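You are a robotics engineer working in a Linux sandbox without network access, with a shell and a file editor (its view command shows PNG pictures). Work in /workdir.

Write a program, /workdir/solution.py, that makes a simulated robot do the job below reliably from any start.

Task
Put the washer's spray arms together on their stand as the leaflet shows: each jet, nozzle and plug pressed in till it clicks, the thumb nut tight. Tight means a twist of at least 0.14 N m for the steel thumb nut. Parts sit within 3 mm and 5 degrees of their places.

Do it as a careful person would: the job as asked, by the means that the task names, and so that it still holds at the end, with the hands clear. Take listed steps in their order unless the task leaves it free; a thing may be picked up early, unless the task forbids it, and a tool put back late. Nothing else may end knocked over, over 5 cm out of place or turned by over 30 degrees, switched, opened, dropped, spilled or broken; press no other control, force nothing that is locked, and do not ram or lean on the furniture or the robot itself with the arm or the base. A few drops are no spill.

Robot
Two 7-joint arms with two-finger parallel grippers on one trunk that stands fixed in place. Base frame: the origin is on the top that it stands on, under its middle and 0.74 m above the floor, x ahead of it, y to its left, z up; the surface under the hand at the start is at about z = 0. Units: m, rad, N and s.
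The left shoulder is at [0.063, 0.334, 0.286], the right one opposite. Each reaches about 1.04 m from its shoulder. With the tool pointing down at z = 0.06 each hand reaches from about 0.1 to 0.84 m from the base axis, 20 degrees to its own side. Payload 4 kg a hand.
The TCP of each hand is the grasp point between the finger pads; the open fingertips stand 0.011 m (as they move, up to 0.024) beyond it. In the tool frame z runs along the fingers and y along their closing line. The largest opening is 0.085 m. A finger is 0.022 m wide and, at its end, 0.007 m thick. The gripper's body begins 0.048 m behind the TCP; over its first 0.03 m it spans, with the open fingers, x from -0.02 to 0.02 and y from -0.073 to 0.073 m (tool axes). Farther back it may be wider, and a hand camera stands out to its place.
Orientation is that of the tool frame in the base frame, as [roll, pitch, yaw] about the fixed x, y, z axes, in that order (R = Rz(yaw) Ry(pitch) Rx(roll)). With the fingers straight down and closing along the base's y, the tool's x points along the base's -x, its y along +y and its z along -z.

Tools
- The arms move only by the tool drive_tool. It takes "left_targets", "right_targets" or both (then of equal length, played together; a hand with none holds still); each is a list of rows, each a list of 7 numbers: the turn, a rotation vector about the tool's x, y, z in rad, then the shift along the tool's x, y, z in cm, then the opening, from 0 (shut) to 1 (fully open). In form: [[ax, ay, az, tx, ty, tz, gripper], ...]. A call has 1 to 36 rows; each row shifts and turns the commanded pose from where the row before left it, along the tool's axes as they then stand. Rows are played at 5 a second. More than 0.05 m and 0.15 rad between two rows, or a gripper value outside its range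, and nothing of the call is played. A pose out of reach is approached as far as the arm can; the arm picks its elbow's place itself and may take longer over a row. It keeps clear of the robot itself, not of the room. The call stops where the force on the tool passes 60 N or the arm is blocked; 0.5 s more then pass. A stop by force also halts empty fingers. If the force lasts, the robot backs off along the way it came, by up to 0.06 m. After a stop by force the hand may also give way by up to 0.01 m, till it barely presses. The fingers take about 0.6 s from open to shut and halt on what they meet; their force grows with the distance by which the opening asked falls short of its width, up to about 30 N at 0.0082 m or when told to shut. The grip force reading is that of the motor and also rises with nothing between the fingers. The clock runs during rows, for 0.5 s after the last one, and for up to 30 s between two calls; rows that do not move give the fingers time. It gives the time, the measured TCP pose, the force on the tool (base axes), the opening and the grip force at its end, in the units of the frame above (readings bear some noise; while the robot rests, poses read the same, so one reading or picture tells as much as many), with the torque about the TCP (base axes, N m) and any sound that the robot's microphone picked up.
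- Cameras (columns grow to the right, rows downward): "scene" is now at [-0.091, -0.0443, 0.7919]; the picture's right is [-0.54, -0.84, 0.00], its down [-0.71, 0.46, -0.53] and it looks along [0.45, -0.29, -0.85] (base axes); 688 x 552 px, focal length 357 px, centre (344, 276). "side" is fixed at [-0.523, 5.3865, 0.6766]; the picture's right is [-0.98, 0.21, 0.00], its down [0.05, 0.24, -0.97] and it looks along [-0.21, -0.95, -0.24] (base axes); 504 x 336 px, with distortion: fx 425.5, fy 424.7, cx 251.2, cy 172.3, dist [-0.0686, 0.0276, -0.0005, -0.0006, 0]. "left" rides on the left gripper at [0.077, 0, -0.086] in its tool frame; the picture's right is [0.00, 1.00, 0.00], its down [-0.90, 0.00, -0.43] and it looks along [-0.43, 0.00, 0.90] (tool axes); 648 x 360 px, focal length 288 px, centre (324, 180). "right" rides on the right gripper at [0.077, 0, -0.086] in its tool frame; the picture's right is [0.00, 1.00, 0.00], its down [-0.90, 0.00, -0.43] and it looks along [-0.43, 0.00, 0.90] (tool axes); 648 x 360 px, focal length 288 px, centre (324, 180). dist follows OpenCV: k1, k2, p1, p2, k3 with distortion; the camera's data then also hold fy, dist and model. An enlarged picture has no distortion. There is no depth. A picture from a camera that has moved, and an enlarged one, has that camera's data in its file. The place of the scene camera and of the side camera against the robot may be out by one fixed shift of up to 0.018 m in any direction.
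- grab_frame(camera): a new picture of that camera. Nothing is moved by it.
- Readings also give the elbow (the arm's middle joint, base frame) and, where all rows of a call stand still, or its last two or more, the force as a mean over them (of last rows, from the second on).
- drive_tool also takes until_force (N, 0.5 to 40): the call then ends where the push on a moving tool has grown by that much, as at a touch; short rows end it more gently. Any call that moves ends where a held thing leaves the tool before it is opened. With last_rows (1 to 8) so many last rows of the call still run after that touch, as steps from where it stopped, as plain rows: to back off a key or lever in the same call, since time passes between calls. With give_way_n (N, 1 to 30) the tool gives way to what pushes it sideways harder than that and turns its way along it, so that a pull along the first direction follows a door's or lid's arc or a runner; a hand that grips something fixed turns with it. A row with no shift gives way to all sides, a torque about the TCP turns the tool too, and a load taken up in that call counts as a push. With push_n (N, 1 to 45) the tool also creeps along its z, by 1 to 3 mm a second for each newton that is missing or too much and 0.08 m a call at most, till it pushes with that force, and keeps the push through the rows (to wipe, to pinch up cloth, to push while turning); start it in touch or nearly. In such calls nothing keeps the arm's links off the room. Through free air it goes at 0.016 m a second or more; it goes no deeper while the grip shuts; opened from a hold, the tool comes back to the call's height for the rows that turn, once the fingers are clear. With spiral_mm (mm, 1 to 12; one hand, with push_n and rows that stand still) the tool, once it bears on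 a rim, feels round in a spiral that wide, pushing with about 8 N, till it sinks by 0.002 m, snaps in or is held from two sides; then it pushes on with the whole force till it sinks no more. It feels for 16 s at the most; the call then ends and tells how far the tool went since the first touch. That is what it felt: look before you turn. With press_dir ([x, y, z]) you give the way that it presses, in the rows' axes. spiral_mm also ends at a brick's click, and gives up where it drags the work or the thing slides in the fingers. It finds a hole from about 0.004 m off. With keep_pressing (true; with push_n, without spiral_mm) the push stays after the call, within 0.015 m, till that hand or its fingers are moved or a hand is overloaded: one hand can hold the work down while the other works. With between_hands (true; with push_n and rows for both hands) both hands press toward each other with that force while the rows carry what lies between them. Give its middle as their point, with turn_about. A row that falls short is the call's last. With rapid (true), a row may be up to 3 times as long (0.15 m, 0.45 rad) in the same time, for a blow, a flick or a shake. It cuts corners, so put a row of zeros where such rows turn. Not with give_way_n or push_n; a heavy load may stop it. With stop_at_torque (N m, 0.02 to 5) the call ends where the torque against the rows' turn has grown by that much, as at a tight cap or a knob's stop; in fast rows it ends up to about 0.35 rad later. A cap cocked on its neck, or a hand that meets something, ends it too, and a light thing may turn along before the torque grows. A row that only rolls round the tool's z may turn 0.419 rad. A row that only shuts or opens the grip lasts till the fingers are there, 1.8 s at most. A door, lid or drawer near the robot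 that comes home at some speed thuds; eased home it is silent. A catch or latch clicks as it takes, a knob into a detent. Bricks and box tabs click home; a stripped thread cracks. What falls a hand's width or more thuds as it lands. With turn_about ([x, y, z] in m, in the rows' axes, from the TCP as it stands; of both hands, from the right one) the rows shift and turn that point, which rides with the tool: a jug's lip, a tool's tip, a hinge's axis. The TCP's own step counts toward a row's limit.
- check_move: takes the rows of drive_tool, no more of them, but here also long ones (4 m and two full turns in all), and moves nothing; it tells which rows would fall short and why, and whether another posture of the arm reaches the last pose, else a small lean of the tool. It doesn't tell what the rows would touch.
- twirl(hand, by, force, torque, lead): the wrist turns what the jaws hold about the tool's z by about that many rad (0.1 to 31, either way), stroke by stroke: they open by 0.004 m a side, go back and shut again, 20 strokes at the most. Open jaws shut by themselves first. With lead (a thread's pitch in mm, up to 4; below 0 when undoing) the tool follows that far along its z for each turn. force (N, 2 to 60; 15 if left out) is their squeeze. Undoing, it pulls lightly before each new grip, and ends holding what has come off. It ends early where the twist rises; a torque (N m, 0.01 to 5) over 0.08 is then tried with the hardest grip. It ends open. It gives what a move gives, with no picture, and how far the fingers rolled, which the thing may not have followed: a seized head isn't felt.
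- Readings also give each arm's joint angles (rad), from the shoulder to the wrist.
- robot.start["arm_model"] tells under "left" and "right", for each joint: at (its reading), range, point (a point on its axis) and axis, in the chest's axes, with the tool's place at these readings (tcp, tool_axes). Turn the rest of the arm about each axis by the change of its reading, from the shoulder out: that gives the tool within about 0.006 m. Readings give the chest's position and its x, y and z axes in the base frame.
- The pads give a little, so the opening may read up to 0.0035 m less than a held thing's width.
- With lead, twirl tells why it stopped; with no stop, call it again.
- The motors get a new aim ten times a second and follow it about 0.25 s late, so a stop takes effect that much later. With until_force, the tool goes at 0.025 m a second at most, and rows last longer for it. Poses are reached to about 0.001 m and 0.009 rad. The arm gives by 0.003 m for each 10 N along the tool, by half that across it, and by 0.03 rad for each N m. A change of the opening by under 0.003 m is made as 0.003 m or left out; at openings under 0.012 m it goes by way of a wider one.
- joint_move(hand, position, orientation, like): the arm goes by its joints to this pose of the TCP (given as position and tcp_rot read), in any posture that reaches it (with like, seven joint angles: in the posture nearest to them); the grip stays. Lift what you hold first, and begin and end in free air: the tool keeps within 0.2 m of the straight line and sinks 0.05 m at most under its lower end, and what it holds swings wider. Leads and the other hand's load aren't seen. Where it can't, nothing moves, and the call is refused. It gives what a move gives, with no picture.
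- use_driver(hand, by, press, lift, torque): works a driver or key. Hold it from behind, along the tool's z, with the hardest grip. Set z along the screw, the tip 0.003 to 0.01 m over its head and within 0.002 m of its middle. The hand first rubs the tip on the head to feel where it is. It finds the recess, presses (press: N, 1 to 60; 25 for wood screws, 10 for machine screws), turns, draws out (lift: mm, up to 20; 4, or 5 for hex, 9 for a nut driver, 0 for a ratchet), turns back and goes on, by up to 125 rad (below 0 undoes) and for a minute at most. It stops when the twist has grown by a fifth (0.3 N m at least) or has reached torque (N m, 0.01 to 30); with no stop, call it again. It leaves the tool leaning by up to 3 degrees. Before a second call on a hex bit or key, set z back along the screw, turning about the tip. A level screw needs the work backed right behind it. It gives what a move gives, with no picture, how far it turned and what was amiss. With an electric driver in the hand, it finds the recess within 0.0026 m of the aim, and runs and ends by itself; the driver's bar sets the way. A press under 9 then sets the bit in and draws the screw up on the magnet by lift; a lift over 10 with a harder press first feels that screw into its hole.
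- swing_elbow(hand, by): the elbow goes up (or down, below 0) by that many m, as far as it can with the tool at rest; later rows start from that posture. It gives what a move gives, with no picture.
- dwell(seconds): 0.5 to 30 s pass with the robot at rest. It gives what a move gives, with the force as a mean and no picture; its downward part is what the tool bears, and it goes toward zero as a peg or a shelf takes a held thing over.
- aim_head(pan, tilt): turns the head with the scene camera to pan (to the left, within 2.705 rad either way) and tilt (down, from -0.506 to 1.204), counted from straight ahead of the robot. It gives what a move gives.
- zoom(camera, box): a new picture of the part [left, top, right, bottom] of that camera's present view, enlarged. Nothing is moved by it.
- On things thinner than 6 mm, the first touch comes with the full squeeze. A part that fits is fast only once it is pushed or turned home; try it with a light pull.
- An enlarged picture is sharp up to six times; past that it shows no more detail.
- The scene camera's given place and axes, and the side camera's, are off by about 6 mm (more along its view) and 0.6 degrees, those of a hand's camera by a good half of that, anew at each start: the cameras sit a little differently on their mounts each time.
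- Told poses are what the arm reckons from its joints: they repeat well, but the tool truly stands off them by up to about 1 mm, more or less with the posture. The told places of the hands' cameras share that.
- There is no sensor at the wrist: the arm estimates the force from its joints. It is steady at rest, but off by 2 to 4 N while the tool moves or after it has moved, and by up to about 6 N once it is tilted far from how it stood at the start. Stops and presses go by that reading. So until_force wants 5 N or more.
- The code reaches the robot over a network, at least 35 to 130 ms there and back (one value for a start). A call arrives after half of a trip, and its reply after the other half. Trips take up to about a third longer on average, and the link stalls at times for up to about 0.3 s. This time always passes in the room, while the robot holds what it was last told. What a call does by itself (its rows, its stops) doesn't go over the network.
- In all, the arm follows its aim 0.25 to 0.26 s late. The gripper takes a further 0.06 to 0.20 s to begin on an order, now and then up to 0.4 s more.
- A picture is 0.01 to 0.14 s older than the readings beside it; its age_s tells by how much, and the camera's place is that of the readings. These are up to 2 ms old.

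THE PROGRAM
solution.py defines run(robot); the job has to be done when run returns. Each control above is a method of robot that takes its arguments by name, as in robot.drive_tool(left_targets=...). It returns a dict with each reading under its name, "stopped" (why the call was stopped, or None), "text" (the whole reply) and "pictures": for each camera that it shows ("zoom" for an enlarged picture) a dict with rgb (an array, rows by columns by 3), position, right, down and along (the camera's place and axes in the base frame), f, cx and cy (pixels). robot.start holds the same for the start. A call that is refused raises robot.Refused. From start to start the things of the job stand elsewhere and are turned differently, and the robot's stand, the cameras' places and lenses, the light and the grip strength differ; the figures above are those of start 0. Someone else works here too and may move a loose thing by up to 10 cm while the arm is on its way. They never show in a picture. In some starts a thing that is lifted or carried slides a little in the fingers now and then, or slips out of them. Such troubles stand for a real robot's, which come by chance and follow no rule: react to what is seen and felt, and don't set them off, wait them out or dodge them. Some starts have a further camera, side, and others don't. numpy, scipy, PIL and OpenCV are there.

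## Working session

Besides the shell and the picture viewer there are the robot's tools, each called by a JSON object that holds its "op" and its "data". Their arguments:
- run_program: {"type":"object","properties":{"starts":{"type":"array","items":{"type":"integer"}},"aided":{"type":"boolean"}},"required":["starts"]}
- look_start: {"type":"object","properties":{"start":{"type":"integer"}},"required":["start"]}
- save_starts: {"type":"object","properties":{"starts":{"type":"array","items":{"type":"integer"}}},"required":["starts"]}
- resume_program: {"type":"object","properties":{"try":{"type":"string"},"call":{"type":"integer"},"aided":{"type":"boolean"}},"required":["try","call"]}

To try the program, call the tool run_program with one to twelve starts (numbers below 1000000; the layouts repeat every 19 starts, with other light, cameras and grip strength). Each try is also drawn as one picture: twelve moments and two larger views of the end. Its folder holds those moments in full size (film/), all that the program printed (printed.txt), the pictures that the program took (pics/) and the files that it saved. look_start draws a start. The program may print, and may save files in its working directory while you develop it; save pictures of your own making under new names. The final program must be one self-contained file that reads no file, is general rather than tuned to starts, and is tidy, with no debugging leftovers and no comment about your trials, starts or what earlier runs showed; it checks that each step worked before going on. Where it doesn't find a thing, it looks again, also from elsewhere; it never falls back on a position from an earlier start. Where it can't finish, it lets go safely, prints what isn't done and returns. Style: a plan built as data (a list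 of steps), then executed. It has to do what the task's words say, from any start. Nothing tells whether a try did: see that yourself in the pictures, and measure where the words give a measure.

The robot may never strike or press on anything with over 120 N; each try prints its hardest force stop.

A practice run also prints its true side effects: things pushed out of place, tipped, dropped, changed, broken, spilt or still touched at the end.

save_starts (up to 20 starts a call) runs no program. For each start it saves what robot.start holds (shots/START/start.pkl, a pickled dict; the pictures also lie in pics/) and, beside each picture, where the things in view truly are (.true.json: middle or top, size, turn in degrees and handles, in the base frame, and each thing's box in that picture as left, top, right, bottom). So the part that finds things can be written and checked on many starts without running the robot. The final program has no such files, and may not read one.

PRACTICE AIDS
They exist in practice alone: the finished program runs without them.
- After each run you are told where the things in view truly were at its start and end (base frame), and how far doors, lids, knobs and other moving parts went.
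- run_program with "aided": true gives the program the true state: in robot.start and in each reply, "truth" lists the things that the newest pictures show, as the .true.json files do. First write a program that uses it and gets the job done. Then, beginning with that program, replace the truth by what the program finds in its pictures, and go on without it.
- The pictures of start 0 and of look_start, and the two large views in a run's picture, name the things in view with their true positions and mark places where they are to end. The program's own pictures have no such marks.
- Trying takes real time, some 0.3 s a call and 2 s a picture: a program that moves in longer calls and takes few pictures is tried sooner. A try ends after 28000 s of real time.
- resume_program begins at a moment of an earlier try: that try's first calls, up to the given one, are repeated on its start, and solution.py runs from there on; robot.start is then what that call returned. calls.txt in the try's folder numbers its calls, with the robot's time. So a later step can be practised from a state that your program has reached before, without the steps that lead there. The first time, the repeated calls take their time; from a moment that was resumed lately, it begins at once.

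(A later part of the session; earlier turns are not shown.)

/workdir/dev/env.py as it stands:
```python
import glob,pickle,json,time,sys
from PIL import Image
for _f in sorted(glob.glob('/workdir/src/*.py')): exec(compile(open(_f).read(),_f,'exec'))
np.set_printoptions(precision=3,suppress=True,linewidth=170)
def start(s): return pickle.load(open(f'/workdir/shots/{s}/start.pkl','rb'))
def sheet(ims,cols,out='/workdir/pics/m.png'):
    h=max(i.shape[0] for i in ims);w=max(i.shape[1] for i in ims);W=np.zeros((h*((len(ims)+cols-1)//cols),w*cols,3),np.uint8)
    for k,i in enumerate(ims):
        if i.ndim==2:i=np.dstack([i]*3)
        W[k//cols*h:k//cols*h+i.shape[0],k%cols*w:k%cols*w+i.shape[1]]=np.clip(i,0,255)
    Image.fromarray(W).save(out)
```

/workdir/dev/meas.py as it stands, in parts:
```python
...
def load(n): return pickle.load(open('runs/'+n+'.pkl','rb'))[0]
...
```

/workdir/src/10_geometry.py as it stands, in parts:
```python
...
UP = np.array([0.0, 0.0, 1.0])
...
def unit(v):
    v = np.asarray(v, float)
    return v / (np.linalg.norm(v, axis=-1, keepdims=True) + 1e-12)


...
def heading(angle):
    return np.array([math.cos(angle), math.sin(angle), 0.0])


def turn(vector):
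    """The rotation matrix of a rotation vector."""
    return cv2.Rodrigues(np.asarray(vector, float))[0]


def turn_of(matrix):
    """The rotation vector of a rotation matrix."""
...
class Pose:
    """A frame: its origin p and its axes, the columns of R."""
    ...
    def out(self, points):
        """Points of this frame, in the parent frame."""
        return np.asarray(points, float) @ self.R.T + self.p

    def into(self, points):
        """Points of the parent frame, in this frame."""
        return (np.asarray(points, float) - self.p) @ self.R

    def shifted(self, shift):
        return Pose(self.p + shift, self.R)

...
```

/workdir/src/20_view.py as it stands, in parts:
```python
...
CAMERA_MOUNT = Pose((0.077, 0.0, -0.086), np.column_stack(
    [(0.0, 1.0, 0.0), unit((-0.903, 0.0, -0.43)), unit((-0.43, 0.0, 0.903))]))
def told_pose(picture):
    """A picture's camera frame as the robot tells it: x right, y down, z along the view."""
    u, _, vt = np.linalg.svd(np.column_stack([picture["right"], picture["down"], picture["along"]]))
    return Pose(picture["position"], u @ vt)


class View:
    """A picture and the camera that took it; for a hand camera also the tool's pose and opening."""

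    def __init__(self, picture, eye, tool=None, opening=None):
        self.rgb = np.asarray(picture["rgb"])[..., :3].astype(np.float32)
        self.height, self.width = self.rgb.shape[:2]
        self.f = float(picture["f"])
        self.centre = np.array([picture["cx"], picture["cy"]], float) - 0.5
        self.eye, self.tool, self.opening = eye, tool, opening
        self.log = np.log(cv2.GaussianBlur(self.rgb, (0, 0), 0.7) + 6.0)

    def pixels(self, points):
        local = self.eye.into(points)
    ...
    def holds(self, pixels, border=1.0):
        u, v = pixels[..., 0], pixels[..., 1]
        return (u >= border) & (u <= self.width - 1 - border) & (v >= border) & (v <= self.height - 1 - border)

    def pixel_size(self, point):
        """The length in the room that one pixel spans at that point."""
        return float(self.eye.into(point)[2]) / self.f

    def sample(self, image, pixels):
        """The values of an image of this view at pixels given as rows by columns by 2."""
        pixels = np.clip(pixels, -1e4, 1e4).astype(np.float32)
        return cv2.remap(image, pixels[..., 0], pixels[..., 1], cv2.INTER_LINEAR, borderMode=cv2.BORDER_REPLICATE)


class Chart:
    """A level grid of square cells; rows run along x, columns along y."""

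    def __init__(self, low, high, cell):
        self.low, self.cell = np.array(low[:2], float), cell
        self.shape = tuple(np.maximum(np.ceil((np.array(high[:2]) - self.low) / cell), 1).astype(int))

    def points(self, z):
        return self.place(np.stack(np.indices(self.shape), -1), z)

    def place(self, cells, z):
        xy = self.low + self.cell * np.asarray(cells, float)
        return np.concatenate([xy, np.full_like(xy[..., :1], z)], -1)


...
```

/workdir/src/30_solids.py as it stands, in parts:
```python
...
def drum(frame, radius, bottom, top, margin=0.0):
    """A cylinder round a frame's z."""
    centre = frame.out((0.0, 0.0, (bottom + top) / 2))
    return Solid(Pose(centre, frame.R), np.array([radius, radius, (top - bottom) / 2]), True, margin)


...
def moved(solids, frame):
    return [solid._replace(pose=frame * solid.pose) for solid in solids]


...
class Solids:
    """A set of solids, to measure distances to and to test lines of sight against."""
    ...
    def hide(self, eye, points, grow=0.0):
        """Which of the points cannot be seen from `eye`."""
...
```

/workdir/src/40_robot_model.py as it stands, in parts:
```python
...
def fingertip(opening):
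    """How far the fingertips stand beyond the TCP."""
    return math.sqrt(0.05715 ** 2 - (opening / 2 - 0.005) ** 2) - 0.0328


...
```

View /workdir/pics/m.png

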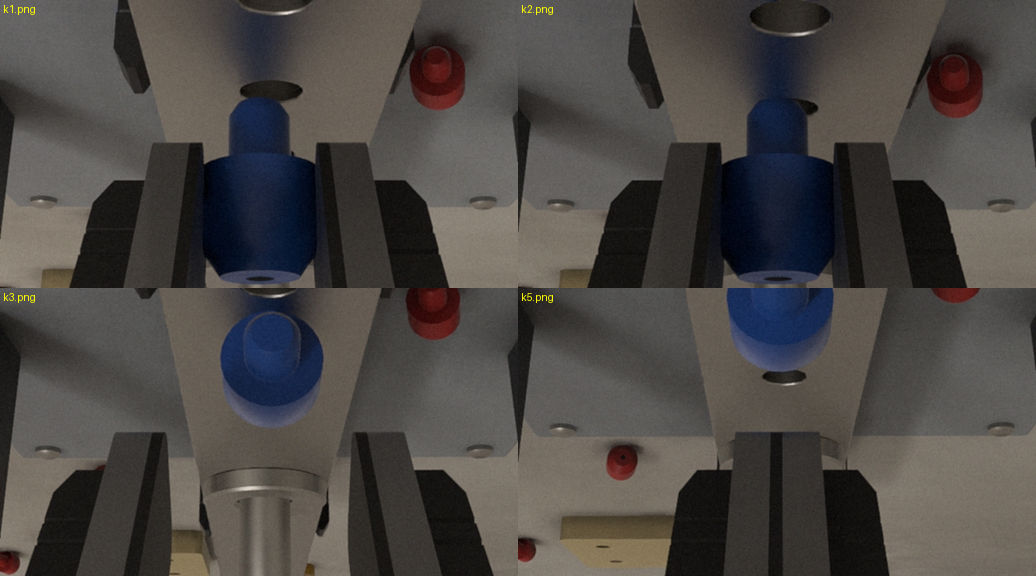

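```bash
cd /workdir && ls runs/004_start0 | tr '\n' ' '; cat > /tmp/d.py <<'P'
exec(open('dev/env.py').read())
ims=[]
for s in (0,9):
    D=pickle.load(open(f'runs/008_start{s}/data.pkl','rb'))
    for d in D:
        if d['tag'] in('open','half','shut') and d['side']=='right': ims.append(np.array(d['pic']['rgb'])*1.5);print(d['tag'],d['width'],d['pic']['f'],d['pic']['rgb'].shape)
sheet([ims[i] for i in (0,3,1,4,2,5)],2)
P
python3 /tmp/d.py
```

```text
calls.txt f0.pkl f0.png f100.pkl f100.png f25.pkl f25.png f50.pkl f50.png f_full.pkl f_full.png film film.png h_front0z.pkl h_front0z.png h_front100.pkl h_front100.png h_front100z.pkl h_front100z.png h_front25.pkl h_front25.png h_front25z.pkl h_front25z.png h_front55z.pkl h_front55z.png h_full.pkl h_full.png h_side.pkl h_side.png h_side2.pkl h_side2.png pics printed.txt solution.py st0.pkl st0.png st1.pkl st1.png st2.pkl st2.png st3.pkl st3.png st4.pkl st4.png open 0.0851 481.6 (360, 648, 3)
half 0.0405 865.2 (360, 648, 3)
shut 0.0 1153.6 (360, 648, 3)
open 0.0853 481.6 (360, 648, 3)
half 0.0405 865.2 (360, 648, 3)
shut 0.0 1153.6 (360, 648, 3)
```

View /workdir/pics/m.png

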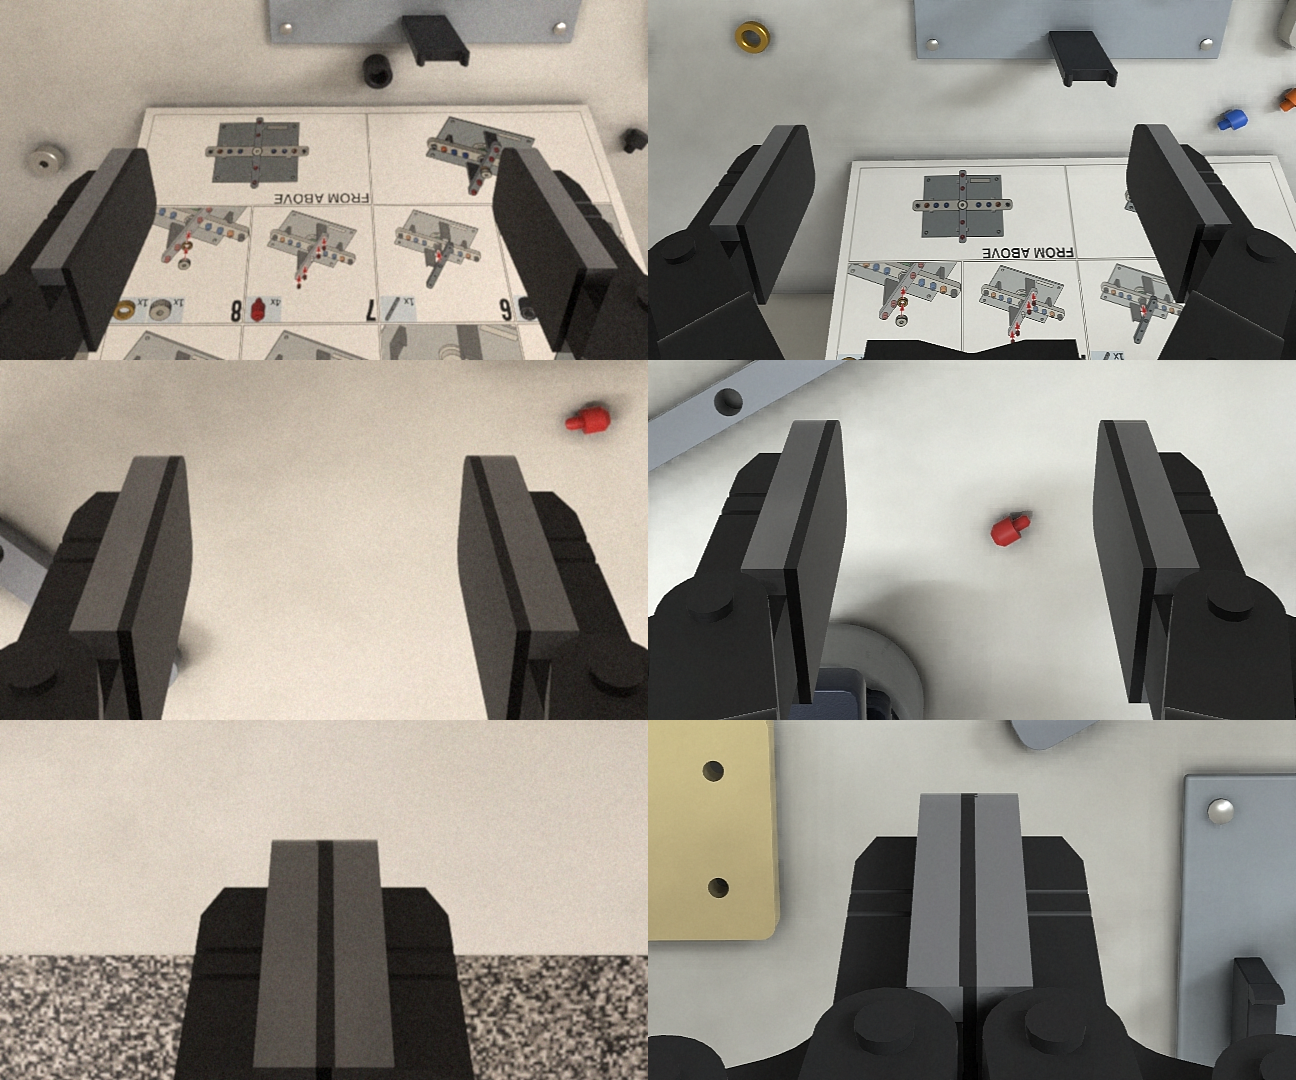

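```bash
cd /workdir && cat > /tmp/d.py <<'P'
exec(open('dev/env.py').read())
D=pickle.load(open(f'runs/008_start9/data.pkl','rb'))
d=[d for d in D if d['tag']=='half' and d['side']=='right'][0]
a=np.array(d['pic']['rgb'])[40:360,60:240].astype(float)*1.6
a=cv2.resize(a,None,fx=2.5,fy=2.5,interpolation=cv2.INTER_CUBIC)
ims=[a]
for n in('h_front0z','h_front55z'):
    p,r=pickle.load(open(f'runs/004_start0/{n}.pkl','rb'));ims.append(np.array(p['rgb'])*1.8)
p,r=pickle.load(open(f'runs/004_start0/h_side.pkl','rb'))
sheet([a,np.vstack([ims[1],np.array(p['rgb'])*1.8])],2)
P
python3 /tmp/d.py
```

```text
(no output)
```

View /workdir/pics/m.png

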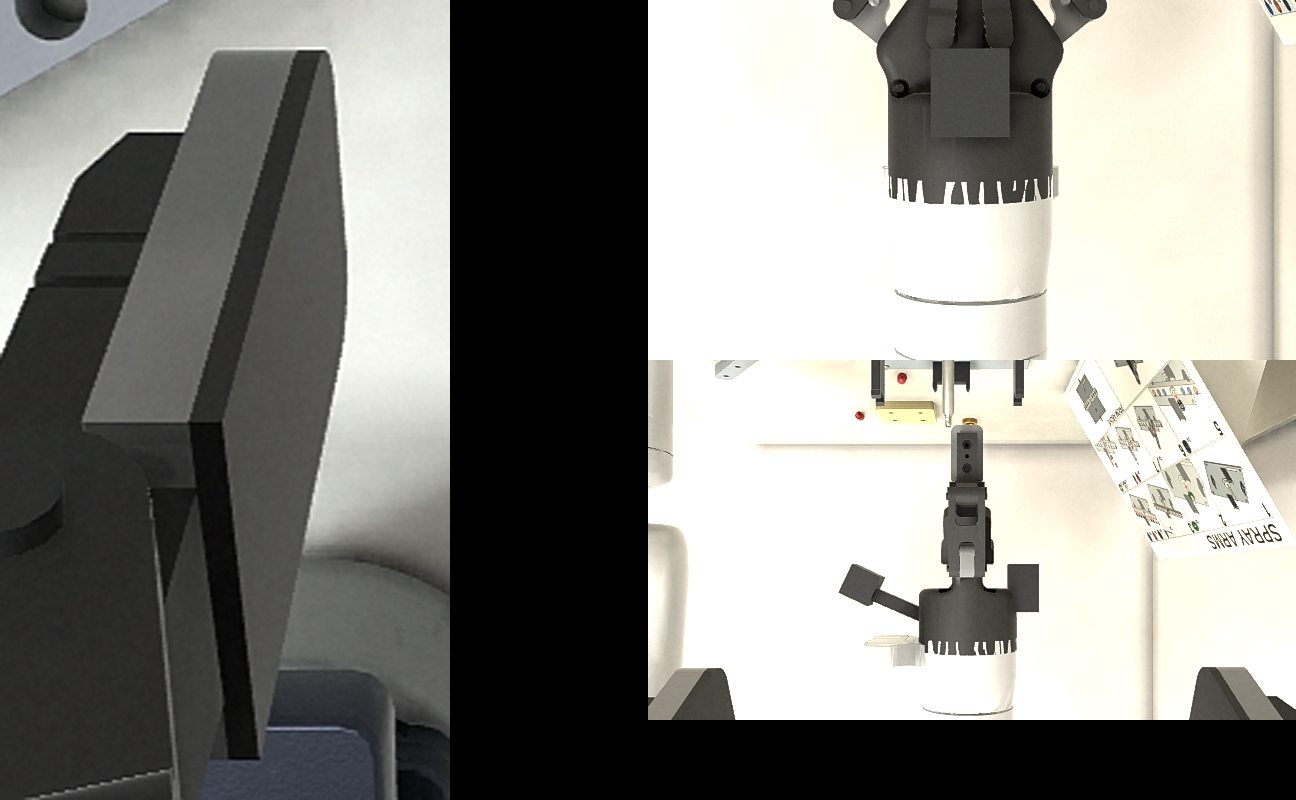

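```bash
cd /workdir && cat > src/32_shapes.py <<'P'
# ---------------------------------------------------------------- shapes, as the edges that a camera sees


class Shape:
    """Creases (point, tangent and the normals of the two faces that meet there), cones round upright axes
    (x, y, r0, z0, r1, z1) and solids that stand in for the body where it hides things."""

    def __init__(self, creases=(), cones=(), solids=(), spacing=0.001):
        self.creases = np.array(creases, float).reshape(-1, 4, 3)
        self.cones, self.solids, self.spacing = list(cones), list(solids), spacing

    def __add__(self, other):
        return Shape(np.vstack([self.creases, other.creases]), self.cones + other.cones,
                     self.solids + other.solids, min(self.spacing, other.spacing))

    def at(self, frame):
        creases = self.creases @ frame.R.T
        creases[:, 0] += frame.p
        cones = [(*frame.out((x, y, 0.0))[:2], r0, z0 + frame.p[2], r1, z1 + frame.p[2])
                 for x, y, r0, z0, r1, z1 in self.cones]
        return Shape(creases, cones, moved(self.solids, frame), self.spacing)

    def edges(self, eye):
        """Points, tangents and weights of the edges that show from `eye`."""
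        points, tangents, first, second = self.creases.transpose(1, 0, 2)
        sight = unit(eye - points)
        facing = np.sort([np.sum(sight * first, 1), np.sum(sight * second, 1)], axis=0)
        weights = np.where(facing[0] < 0, 1.0, 0.7 * np.minimum(1 - np.sum(first * second, 1), 1.0))
        found = [np.column_stack([points, tangents, weights])[facing[1] > 0.02]]
        for x, y, r0, z0, r1, z1 in self.cones:
            level, length = math.hypot(eye[0] - x, eye[1] - y), math.hypot(r1 - r0, z1 - z0)
            cosine = (r0 + (r1 - r0) * (eye[2] - z0) / (z1 - z0)) / max(level, 1e-9)
            if abs(cosine) < 0.95:
                steps = ticks(length, self.spacing)[:, None]
                for side in (1, -1):
                    outward = heading(math.atan2(eye[1] - y, eye[0] - x) + side * math.acos(cosine))
                    a, b = (x, y, z0) + r0 * outward, (x, y, z1) + r1 * outward
                    found.append(np.hstack([a + steps * (b - a), np.tile([*unit(b - a), 1.0], (len(steps), 1))]))
        found = np.vstack(found)
        if self.solids:
            lifted = found[:, :3] + 0.0005 * unit(eye - found[:, :3])
            found = found[~Solids(self.solids).hide(eye, lifted, -0.0003)]
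        return found[:, :3], found[:, 3:6], found[:, 6]


def ticks(length, spacing):
    """The middles of equal pieces of a length, as shares of it."""
    count = max(1, round(length / spacing))
    return (np.arange(count) + 0.5) / count


def lathe(profile, spacing=0.001, solid=True):
    """A turned shape; the profile's (r, z) in mm run outward along the bottom, up, and inward along the top."""
    profile = np.array(profile, float) / 1000
    runs = unit(np.diff(profile, axis=0))
    creases, cones, solids = [], [], []
    for (r, z), before, after in zip(profile[1:-1], runs[:-1], runs[1:]):
        if before[0] * after[1] - before[1] * after[0] > 0.2:
            for angle in 2 * math.pi * ticks(2 * math.pi * r, min(spacing, r / 2.5)):
                outward = heading(angle)
                creases.append([r * outward + z * UP, heading(angle + math.pi / 2),
                                before[1] * outward - before[0] * UP, after[1] * outward - after[0] * UP])
    for (r0, z0), (r1, z1) in zip(profile, profile[1:]):
        if z1 > z0:
            cones.append((0.0, 0.0, r0, z0, r1, z1))
            solids.append(drum(Pose(), min(r0, r1), z0, z1))
    return Shape(creases, cones, solids if solid else (), spacing)


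def bore(x, y, z, radius, spacing=0.001):
    """The rim of a hole in a level face; sizes in mm."""
    rim = lathe([(radius + 1, z), (radius, z), (radius, z - 1)], spacing)
    return rim.at(Pose((x / 1000, y / 1000, 0.0)))


def line(a, b, spacing=0.001, first=UP, second=-UP):
    """A straight crease between two points in mm; without normals it shows from every side."""
    a, b = np.array(a, float) / 1000, np.array(b, float) / 1000
    steps = ticks(np.linalg.norm(b - a), spacing)
    return Shape([[a + step * (b - a), unit(b - a), first, second] for step in steps], spacing=spacing)


def prism(corners, bottom, top, spacing=0.003, chamfer=0.0):
    """The edges of an upright prism over corners in mm that run anticlockwise."""
    corners = np.array([(x, y, 0.0) for x, y in corners])
    runs = np.roll(corners, -1, axis=0) - corners
    outwards = unit(np.cross(runs, UP))
    shape = Shape(spacing=spacing)
    for corner, run, outward, before in zip(corners, runs, outwards, np.roll(outwards, 1, axis=0)):
        faces = [(0.0, bottom, -UP, outward), (0.0, top, outward, UP)]
        if chamfer:
            low, high = unit(outward - UP), unit(outward + UP)
            faces = [(0.0, bottom + chamfer, low, outward), (0.0, top - chamfer, outward, high), (chamfer, top, high, UP)]
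        for inset, z, first, second in faces:
            start = corner - inset * outward + z * UP
            shape += line(start, start + run, spacing, first, second)
        if np.cross(before, outward)[2] > 0.6:
            shape += line(corner + bottom * UP, corner + top * UP, spacing, before, outward)
    return shape


def rounded(length, width, radius, pieces=5):
    """The corners of a rectangle with rounded corners, anticlockwise."""
    return [(sx * (length / 2 - radius) + radius * math.cos(a), sy * (width / 2 - radius) + radius * math.sin(a))
            for quarter, (sx, sy) in enumerate(((1, 1), (-1, 1), (-1, -1), (1, -1)))
            for a in (quarter + np.linspace(0, 1, pieces + 1)) * math.pi / 2]
P
cat > src/34_fit.py <<'P'
# ---------------------------------------------------------------- fitting shapes to pictures

Fit = namedtuple("Fit", "pose support seen doubt")


def freedom(shift, rotation=(0.0, 0.0, 0.0), axes=np.eye(3)):
    """How far a pose may be off along and about three axes, as the columns of a matrix of twists."""
    twists = np.zeros((6, 6))
    twists[:3, :3], twists[3:, 3:] = axes * shift, axes * rotation
    return twists


def twisted(pose, twist):
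    return Pose(pose.p + twist[:3], turn(twist[3:]) @ pose.R)


def visible_edges(shape, pose, view, screen):
    """The edge points in a view: their places, pixels, normals in the picture and weights; and the share in view."""
    points, tangents, weights = shape.edges(pose.into(view.eye.p))
    points = pose.out(points)
    pixels = view.pixels(points)
    runs = view.pixels(points + 0.0005 * tangents @ pose.R.T) - pixels
    keep = view.holds(pixels, 3.0) & (view.eye.into(points)[:, 2] > 0.02)
    for solids in (view.screen, screen):
        if solids is not None and keep.any():
            keep[keep] = ~solids.hide(view.eye.p, points[keep] + 0.001 * unit(view.eye.p - points[keep]))
    lengths = np.linalg.norm(runs, axis=1) * np.maximum(view.eye.into(points)[:, 2], 0.02) / view.f / 0.0005
    weights = weights * np.minimum(lengths, 1.0)
    normals = unit(runs[keep])[:, ::-1] * (1.0, -1.0)
    return points[keep], pixels[keep], normals, weights[keep], weights[keep].sum() / (weights.sum() + 1e-9)


def edge_candidates(view, pixels, normals, reach):
    """Offsets along each normal at which the colour changes sharply, and how much each counts (0 to 1)."""
    offsets = np.arange(-reach - 2.0, reach + 3.0)
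    middles = pixels[:, None] + offsets[:, None] * normals[:, None]
    along = normals[:, None, ::-1] * (1.0, -1.0)
    profiles = sum(view.sample(view.smooth, middles + k * along) for k in (-1.5, 0.0, 1.5)) / 3
    slopes = np.linalg.norm(profiles[:, 2:] - profiles[:, :-2], axis=2) / 2
    before, here, after = slopes[:, :-2], slopes[:, 1:-1], slopes[:, 2:]
    is_peak = (here >= before) & (here > after)
    places = offsets[2:-2] + 0.5 * (before - after) / np.minimum(before - 2 * here + after, -1e-6) * is_peak
    strengths = here ** 4 / (here ** 4 + view.faint ** 4) * is_peak
    return places, strengths * np.sqrt(here / (ndimage.maximum_filter1d(here, 9, axis=1) + 1e-6))


def fit(sights, pose, twists, screen=None, start=None, reaches=(8, 4, 3, 2)):
    """The pose near `pose` in which the shapes lie best on their views' edges; `sights` pairs shapes and views.
    Also tells the share of the edges that were found, the share that was in view and the covariance left."""
    now = start or pose
    state = np.linalg.lstsq(twists, np.concatenate([now.p - pose.p, turn_of(now.R @ pose.R.T)]), rcond=None)[0]
    for reach in reaches:
        rows, seen = [], 0.0
        for shape, view in sights:
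            points, pixels, normals, weights, share = visible_edges(shape, now, view, screen)
            seen = max(seen, share)
            if len(points) < 4:
                continue
            motions = twists[:3].T[:, None] + np.cross(twists[3:].T[:, None], points - now.p)
            slopes = np.einsum("kni,ni->nk", view.pixels(points + 0.01 * motions) - pixels, normals) / 0.01
            noise = math.hypot(0.4, 0.00006 / view.pixel_size(points.mean(0)))
            rows.append((slopes, *edge_candidates(view, pixels, normals, reach), weights,
                         np.full(len(points), noise), np.full(len(points), 1 / (1 + weights.sum() / 60))))
        if not rows:
            return Fit(now, 0.0, 0.0, twists @ twists.T)
        slopes, places, strengths, weights, noise, thinning = (np.concatenate(column) for column in zip(*rows))
        step, every = np.zeros(len(state)), np.arange(len(slopes))
        for width in np.geomspace(0.6 * reach, 0.3 * reach, 4):
            misses = places - (slopes @ step)[:, None]
            merits = strengths * np.exp(-0.5 * (misses / np.maximum(width, 1.5 * noise)[:, None]) ** 2)
            best = merits.argmax(1)
            trust = merits[every, best] * weights * thinning / noise ** 2
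            knowledge = slopes.T @ (slopes * trust[:, None]) + np.eye(len(state))
            step = np.linalg.solve(knowledge, slopes.T @ (trust * places[every, best]) - state)
        state += step
        now = twisted(pose, twists @ state)
    support = float(merits[every, best] @ weights / weights.sum())
    return Fit(now, support, seen, twists @ np.linalg.solve(knowledge, twists.T))


def lattice(reach, step, axes=np.eye(3)):
    """Shifts on a grid that reaches so far along each of three axes."""
    ticks_along = [step * np.arange(-math.floor(r / step + 0.5), math.floor(r / step + 0.5) + 1) for r in reach]
    return np.stack(np.meshgrid(*ticks_along), -1).reshape(-1, 3) @ axes.T


def scan(shape, poses, view, reach, step, screen=None, axes=np.eye(3), count=1):
    """The few of the poses, each shifted over a grid, whose edges agree best with the view's, best first."""
    shifts, found = lattice(reach, step, axes), []
    for pose in poses:
        points, _, normals, weights, _ = visible_edges(shape, pose, view, screen)
        if len(points) < 4:
            continue
        stride = math.ceil(len(points) / 160)
        points, normals, weights = points[::stride], normals[::stride], weights[::stride]
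        field, scale = view.edge_field(step / view.pixel_size(points.mean(0)))
        values = view.sample(field, (view.pixels(points + shifts[:, None]) + 0.5) * scale - 0.5)
        doubled = np.column_stack([normals[:, 0] ** 2 - normals[:, 1] ** 2, 2 * normals[:, 0] * normals[:, 1]])
        scores = np.einsum("kni,ni->k", values, doubled * weights[:, None]) / weights.sum()
        for _ in range(count):
            best = scores.argmax()
            found.append((scores[best], pose.shifted(shifts[best])))
            scores[np.linalg.norm(shifts - shifts[best], axis=1) < 2.5 * step] = -2.0
    return [pose for _, pose in sorted(found, key=lambda entry: -entry[0])[:count]]
P
python3 - <<'P'
import re
s=open('/workdir/src/20_view.py').read()
s=s.replace('''    """A picture and the camera that took it; for a hand camera also the tool's pose and opening."""

    def __init__(self, picture, eye, tool=None, opening=None):
''','''    """A picture, the camera that took it, and the solids that screen a part of the room from it."""

    def __init__(self, picture, eye, screen=None):
''')
s=s.replace('''        self.eye, self.tool, self.opening = eye, tool, opening
        self.log = np.log(cv2.GaussianBlur(self.rgb, (0, 0), 0.7) + 6.0)
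''','''        self.eye, self.screen = eye, screen
        self.smooth = cv2.GaussianBlur(self.rgb, (0, 0), 0.8)
        self.log = np.log(self.smooth + 6.0)
        grain = np.median(np.linalg.norm(self.smooth[::3, 2:] - self.smooth[::3, :-2], axis=2)) / 2
        self.faint = max(2.0, 2.2 * float(grain))
        self.fields = {}
''')
s=s.replace('''

class Chart:''','''
    def edge_field(self, blur):
        """The edges' directions, as cosine and sine of the doubled angle, smeared over about `blur` pixels;
        and the scale of that image."""
        level = max(0, round(math.log2(max(blur, 1.0) / 2.0)))
        if level not in self.fields:
            scale = 0.5 ** level
            small = cv2.resize(self.smooth, None, fx=scale, fy=scale, interpolation=cv2.INTER_AREA)
            gx, gy = (cv2.Sobel(small, cv2.CV_32F, dx, 1 - dx) / 8 for dx in (1, 0))
            xx, xy, yy = (gx * gx).sum(2), (gx * gy).sum(2), (gy * gy).sum(2)
            field = np.dstack([xx - yy, 2 * xy]) / (xx + yy + (2 * self.faint) ** 2)[..., None]
            self.fields[level] = cv2.GaussianBlur(field, (0, 0), 0.9), scale
        return self.fields[level]


class Chart:''')
open('/workdir/src/20_view.py','w').write(s)
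P
cat >> dev/env.py <<'P'
def overlay(view,items,gain=1.5,up=1,crop=None):
    im=cv2.resize(np.clip(view.rgb*gain,0,255).astype(np.uint8),None,fx=up,fy=up,interpolation=cv2.INTER_CUBIC);allp=[]
    for it in items:
        shape,pose=it[:2];_,px,n,w,_=visible_edges(shape,pose,view,it[2] if len(it)>2 else None);allp.append(px)
        for (u,v),ww in zip((px+.5)*up-.5,w): im[int(round(v)),int(round(u))]=(255,0,255) if ww>.6 else (0,255,255)
    if crop:
        px=np.vstack(allp)*up;c=(px.min(0)+px.max(0))/2;x0=int(np.clip(c[0]-crop[0]/2,0,im.shape[1]-crop[0]));y0=int(np.clip(c[1]-crop[1]/2,0,im.shape[0]-crop[1]));im=im[y0:y0+crop[1],x0:x0+crop[0]]
    return im
def residuals(shape,pose,view,screen=None,reach=3):
    pts,px,n,w,_=visible_edges(shape,pose,view,screen)
    if len(pts)<1: return pts,px,n,w,np.zeros(0),np.zeros(0)
    pl,st=edge_candidates(view,px,n,reach);m=st*np.exp(-.5*(pl/(.6*reach))**2);b=m.argmax(1);e=np.arange(len(b))
    return pts,px,n,w,pl[e,b],m[e,b]
def bundle(build,x0,sig,iters=(6,4,3,3,2,2),verbose=True,fsc=.5):
    """build(x)->[(shape,pose,view,screen)]; x: dict; sig: dict of prior sigmas. Point identity via nearest 3D match."""
    from scipy.spatial import cKDTree
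    names=list(sig);x=dict(x0)
    for reach in iters:
        base=build(x);R=[residuals(*b,reach=reach) for b in base];J=[]
        for k in names:
            h=sig[k]*0.01;x2=dict(x);x2[k]+=h;col=[]
            for b,r in zip(build(x2),R):
                if len(r[0])==0: continue
                p2=b[1].out(b[0].edges(b[1].into(b[2].eye.p))[0]);d,i=cKDTree(p2).query(r[0]);dv=((b[2].pixels(p2[i])-r[1])*r[2]).sum(1)/0.01
                dv[d>0.0003]=0;col.append(dv)
            J.append(np.concatenate(col))
        J=np.array(J).T;res=np.concatenate([r[4] for r in R]);w0=np.concatenate([r[3]*r[5] for r in R]);st=np.array([(x[k]-x0[k])/sig[k] for k in names]);d=np.zeros(len(names))
        for _ in range(5):
            w=w0/(1+((res-J@d)/max(fsc,reach*.25))**2)/.5**2*.3;H=J.T@(J*w[:,None])+np.eye(len(names));d=np.linalg.solve(H,J.T@(w*res)-st)
        for k,dd in zip(names,d): x[k]+=dd*sig[k]
    sd=np.sqrt(np.diag(np.linalg.inv(H)))
    if verbose: print(' '.join('%s=%.2f(%.2f)'%(k,x[k],s*sig[k]) for k,s in zip(names,sd) if k[0]!='_'),'| rms %.2f sup %.2f'%(np.sqrt(np.average((res-J@d)**2,weights=w)),w0.sum()/np.concatenate([r[3] for r in R]).sum()))
    return x
def P6(x,k): return Pose(np.array([x[k+c] for c in 'xyz'])/1000,turn(np.radians([x[k+c] for c in 'abc'])))
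def add6(x,sig,k,sp,sr):
    for c in 'xyz': x[k+c]=0.;sig[k+c]=sp
    for c in 'abc': x[k+c]=0.;sig[k+c]=sr
P
cat > dev/fing.py <<'P'
exec(open('/workdir/dev/env.py').read())
def pads(w,d):
    a=w*500+d['a']+d['slope']*(w/.085);tip=fingertip(w)*1000+d['t2']*(w/.085)**2;base=tip-d['L'];hw=d['hw'];s=Shape();r=d['r']
    for k in(1,-1):
        s+=line((hw,k*(a+d['t']),base+1),(hw,k*(a+d['t']),tip-8))+line((hw,k*(a+d['s']),base+1),(hw,k*(a+d['s']),tip-5))
        s+=line((hw,k*(a+2),base),(hw,k*(a+6),base),.0005)
        e=(hw-r+r*.64,tip-r+r*.77)
        s+=line((e[0],k*(a+1),e[1]),(e[0],k*(a+6),e[1]),.0005)
        if w>.02: s+=line((-hw,k*a,base+3),(-hw,k*a,tip-7))+line((-6,k*a,tip),(6,k*a,tip))+line((hw-1,k*(a+d['s']),base),(-hw+1,k*(a+d['s']),base))
    return s
sets={}
for s in (0,9):
    D=pickle.load(open(f'runs/008_start{s}/data.pkl','rb'))
    for d in D:
        if d['tag'] in('open','half','shut'): sets.setdefault(f'm{s}{d["side"][0]}',[]).append((d['width'],View(d['pic'],CAMERA_MOUNT)))
for n in('f100','f50','f25','f0'):
    p,r=pickle.load(open(f'runs/004_start0/{n}.pkl','rb'));sets.setdefault('n0r',[]).append((r['right_gripper_width'],View(p,CAMERA_MOUNT)))
d0=dict(a=0,slope=0,L=37.5,hw=11,t=7.5,s=1.3,r=4,t2=0)
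if __name__=='__main__':
    x=dict(d0);sig=dict(a=.3,L=.05,hw=.5,t=.5,s=.3,r=2,t2=.5,slope=.3)
    ims=[]
    for k,vs in sets.items():
        w,v=[e for e in vs if .02<e[0]<.06][0] if any(.02<e[0]<.06 for e in vs) else vs[0]
        t=time.time();P=scan(pads(w,d0),[Pose()],v,(.012,.012,.012),.0015)[0]
        F=fit([(pads(w,d0),v) for w,v in vs],Pose(),freedom([.005]*3,[.007]*3),start=P,reaches=(12,8,4,3,2))
        print(k,[e[0] for e in vs],P.p*1000,F.pose.p*1000,np.degrees(turn_of(F.pose.R)),'%.2f %.2fs'%(F.support,time.time()-t))
        add6(x,sig,k,10,1)
        for c,val in zip('xyzabc',[*F.pose.p*1000,*np.degrees(turn_of(F.pose.R))]): x[k+c]=val
    x=bundle(lambda x:[(pads(w,x),P6(x,k),v,None) for k,vs in sets.items() for w,v in vs],x,sig)
    sheet([overlay(v,[(pads(w,x),P6(x,k))]) for k in('m0r','m9l') for w,v in sets[k]][:6],2)
P
python3 dev/fing.py
```

```text
m0l [0.0851, 0.0405, 0.0] [ 4.5 -1.5 -1.5] [ 4.781 -1.34  -2.255] [ 0.497 -0.434  0.128] 0.41 2.80s
m0r [0.0851, 0.0405, 0.0] [-1.5  0.   0. ] [-0.294 -0.114 -1.712] [-0.473 -1.172 -0.591] 0.46 0.41s
m9l [0.0853, 0.0405, 0.0] [ 0. -3. -3.] [ 1.603 -2.826 -4.435] [ 0.372 -0.902  0.239] 0.47 0.35s
m9r [0.0853, 0.0405, 0.0] [-1.5  0.  10.5] [-0.975 -0.109  9.235] [ 0.511 -0.574  0.4  ] 0.48 0.32s
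n0r [0.0851, 0.0851, 0.0851, 0.0851] [ 6.  -1.5 -3. ] [ 5.637 -1.719 -2.766] [ 0.153 -0.322  0.014] 0.60 0.26s
a=-0.02(0.02) L=37.48(0.05) hw=10.97(0.03) t=6.62(0.04) s=1.54(0.03) r=4.49(0.11) t2=0.75(0.04) slope=0.19(0.10) m0lx=5.30(0.16) m0ly=-1.77(0.01) m0lz=-3.00(0.20) m0la=0.08(0.04) m0lb=0.01(0.06) m0lc=-0.10(0.04) m0rx=-0.46(0.17) m0ry=0.05(0.01) m0rz=-1.65(0.20) m0ra=-0.15(0.04) m0rb=-0.10(0.06) m0rc=-0.17(0.04) m9lx=1.49(0.16) m9ly=-3.00(0.01) m9lz=-4.48(0.20) m9la=0.03(0.04) m9lb=0.13(0.06) m9lc=-0.22(0.04) m9rx=-1.14(0.17) m9ry=-0.26(0.01) m9rz=9.36(0.23) m9ra=0.21(0.04) m9rb=0.41(0.06) m9rc=0.04(0.04) n0rx=5.24(0.16) n0ry=-1.77(0.03) n0rz=-3.03(0.21) n0ra=0.09(0.08) n0rb=-0.12(0.16) n0rc=-0.12(0.08) | rms 0.22 sup 0.83
```

View /workdir/pics/m.png

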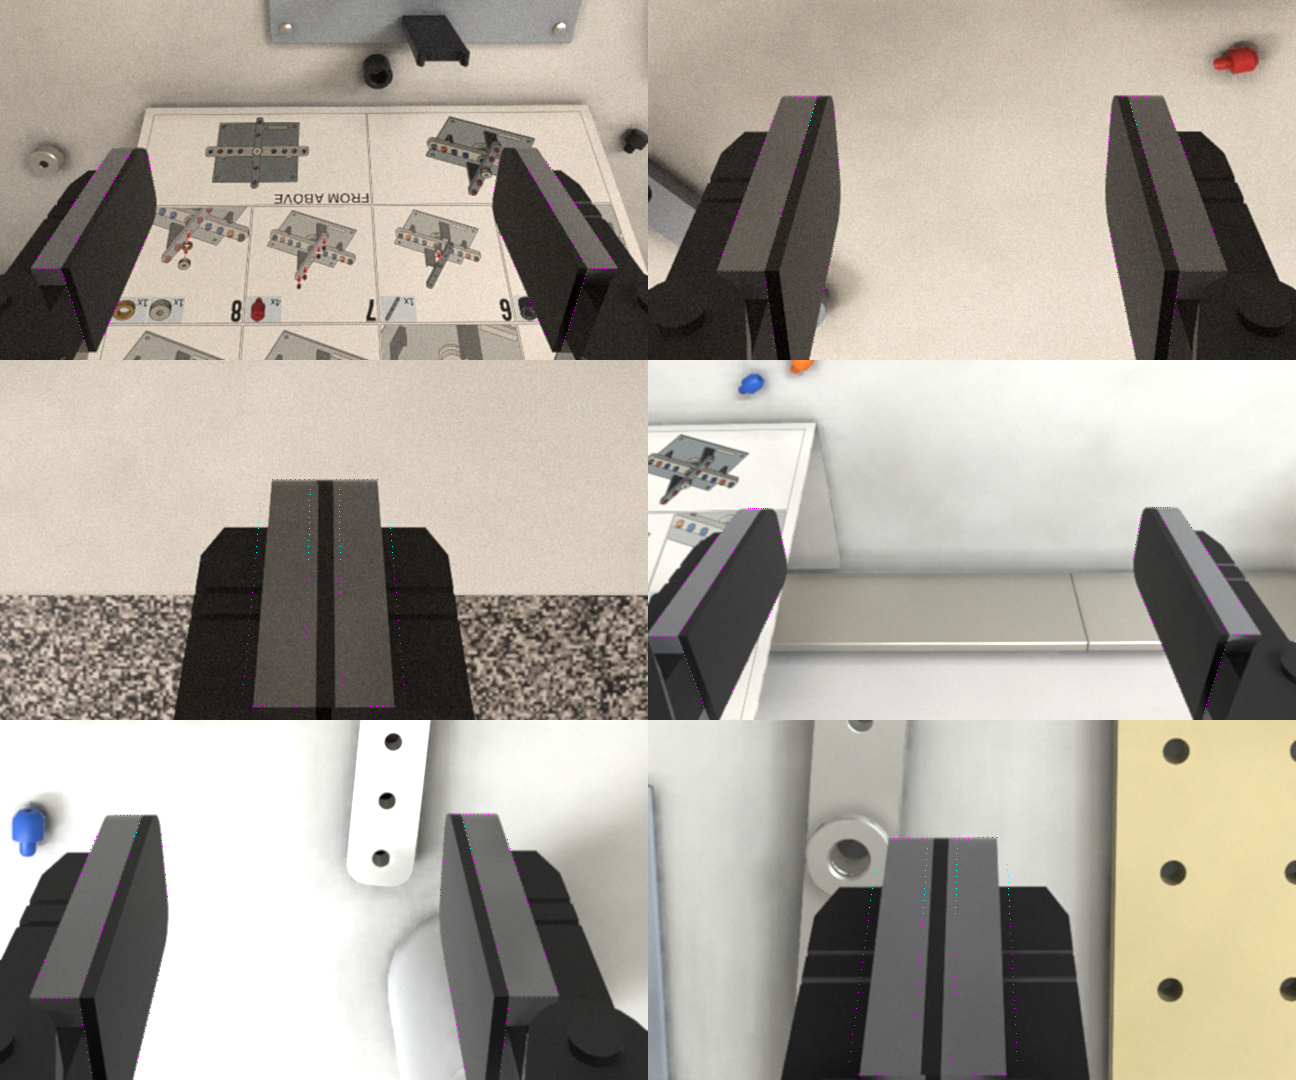

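```bash
cd /workdir && sed -i 's/tip=fingertip(w)\*1000+d\[.t2.\]\*(w\/.085)\*\*2/tip=math.sqrt(57.15**2-(w*500-d["c"])**2)-32.8/; s/t2=0)/c=5)/; s/t2=.5/c=1/; s/in(.open.,.half.,.shut.)/in("open","half")/; s/t=7.5,s=1.3,r=4/t=6.6,s=1.5,r=4.5/; s/for n in(.f100.*/for n in():/' dev/fing.py && python3 dev/fing.py | tail -1; cat > /tmp/d.py <<'P'
exec(open('dev/env.py').read())
ims=[]
for run,ns in(('004',['st0','st1','st2','st3','st4']),('005','ring plug blue orange wash0 wash1 wash2 wash3 sp0 sp1 sad0 sad1 bush nut rinse0 rinse1'.split()),('003',['a0','a1','a2','a3','a4'])):
  for n in ns:
    p,r=pickle.load(open(f'runs/{run}_start0/{n}.pkl','rb'))[:2];e=told_pose(p)
    side=min(('left','right'),key=lambda s:np.linalg.norm(e.p-r[s+'_position']))
    print(n,side[0],round(p['f']),e.p,end=' | ')
    if n in('st1','st2','sp0','sp1','sad0','sad1'): ims.append(np.array(p['rgb'])*1.6)
sheet(ims,2)
P
python3 /tmp/d.py
```

```text
a=-0.02(0.02) L=37.49(0.05) hw=10.97(0.03) t=6.67(0.04) s=1.57(0.03) r=4.37(0.12) c=5.69(0.07) slope=0.31(0.11) m0lx=5.08(0.17) m0ly=-1.77(0.01) m0lz=-2.64(0.23) m0la=0.08(0.04) m0lb=-0.03(0.07) m0lc=-0.09(0.04) m0rx=-0.70(0.19) m0ry=0.05(0.01) m0rz=-1.29(0.23) m0ra=-0.15(0.04) m0rb=-0.11(0.07) m0rc=-0.16(0.04) m9lx=1.25(0.18) m9ly=-3.01(0.01) m9lz=-4.12(0.22) m9la=0.03(0.04) m9lb=0.12(0.07) m9lc=-0.22(0.04) m9rx=-1.39(0.19) m9ry=-0.26(0.01) m9rz=9.75(0.26) m9ra=0.21(0.04) m9rb=0.40(0.07) m9rc=0.03(0.04) | rms 0.17 sup 0.98
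st0 r 622 [ 0.362 -0.507  0.394] | st1 r 622 [ 0.362 -0.735  0.265] | st2 r 622 [ 0.609 -0.455  0.303] | st3 r 622 [ 0.095 -0.456  0.279] | st4 r 622 [ 0.362 -0.455  0.398] | ring l 1730 [0.301 0.01  0.218] | plug l 1730 [ 0.524 -0.081  0.229] | blue l 1730 [0.512 0.025 0.232] | orange l 1730 [ 0.157 -0.127  0.231] | wash0 r 461 [ 0.337 -0.222  0.335] | wash1 r 461 [ 0.375 -0.406  0.262] | wash2 r 1730 [ 0.375 -0.406  0.262] | wash3 r 1154 [ 0.458 -0.303  0.225] | sp0 r 1442 [ 0.361 -0.627  0.252] | sp1 r 1730 [ 0.361 -0.663  0.269] | sad0 r 1730 [ 0.361 -0.762  0.232] | sad1 r 1730 [ 0.435 -0.454  0.319] | bush r 1730 [ 0.34  -0.911  0.216] | nut r 1730 [ 0.509 -0.828  0.219] | rinse0 r 577 [ 0.13  -0.498  0.331] | rinse1 r 1730 [ 0.131 -0.497  0.33 ] | a0 r 288 [ 0.324 -0.46   0.285] | a1 r 779 [ 0.324 -0.46   0.286] | a2 r 1730 [ 0.324 -0.46   0.286] | a3 r 1730 [ 0.324 -0.46   0.286] | a4 r 1730 [ 0.324 -0.46   0.286] | 
```

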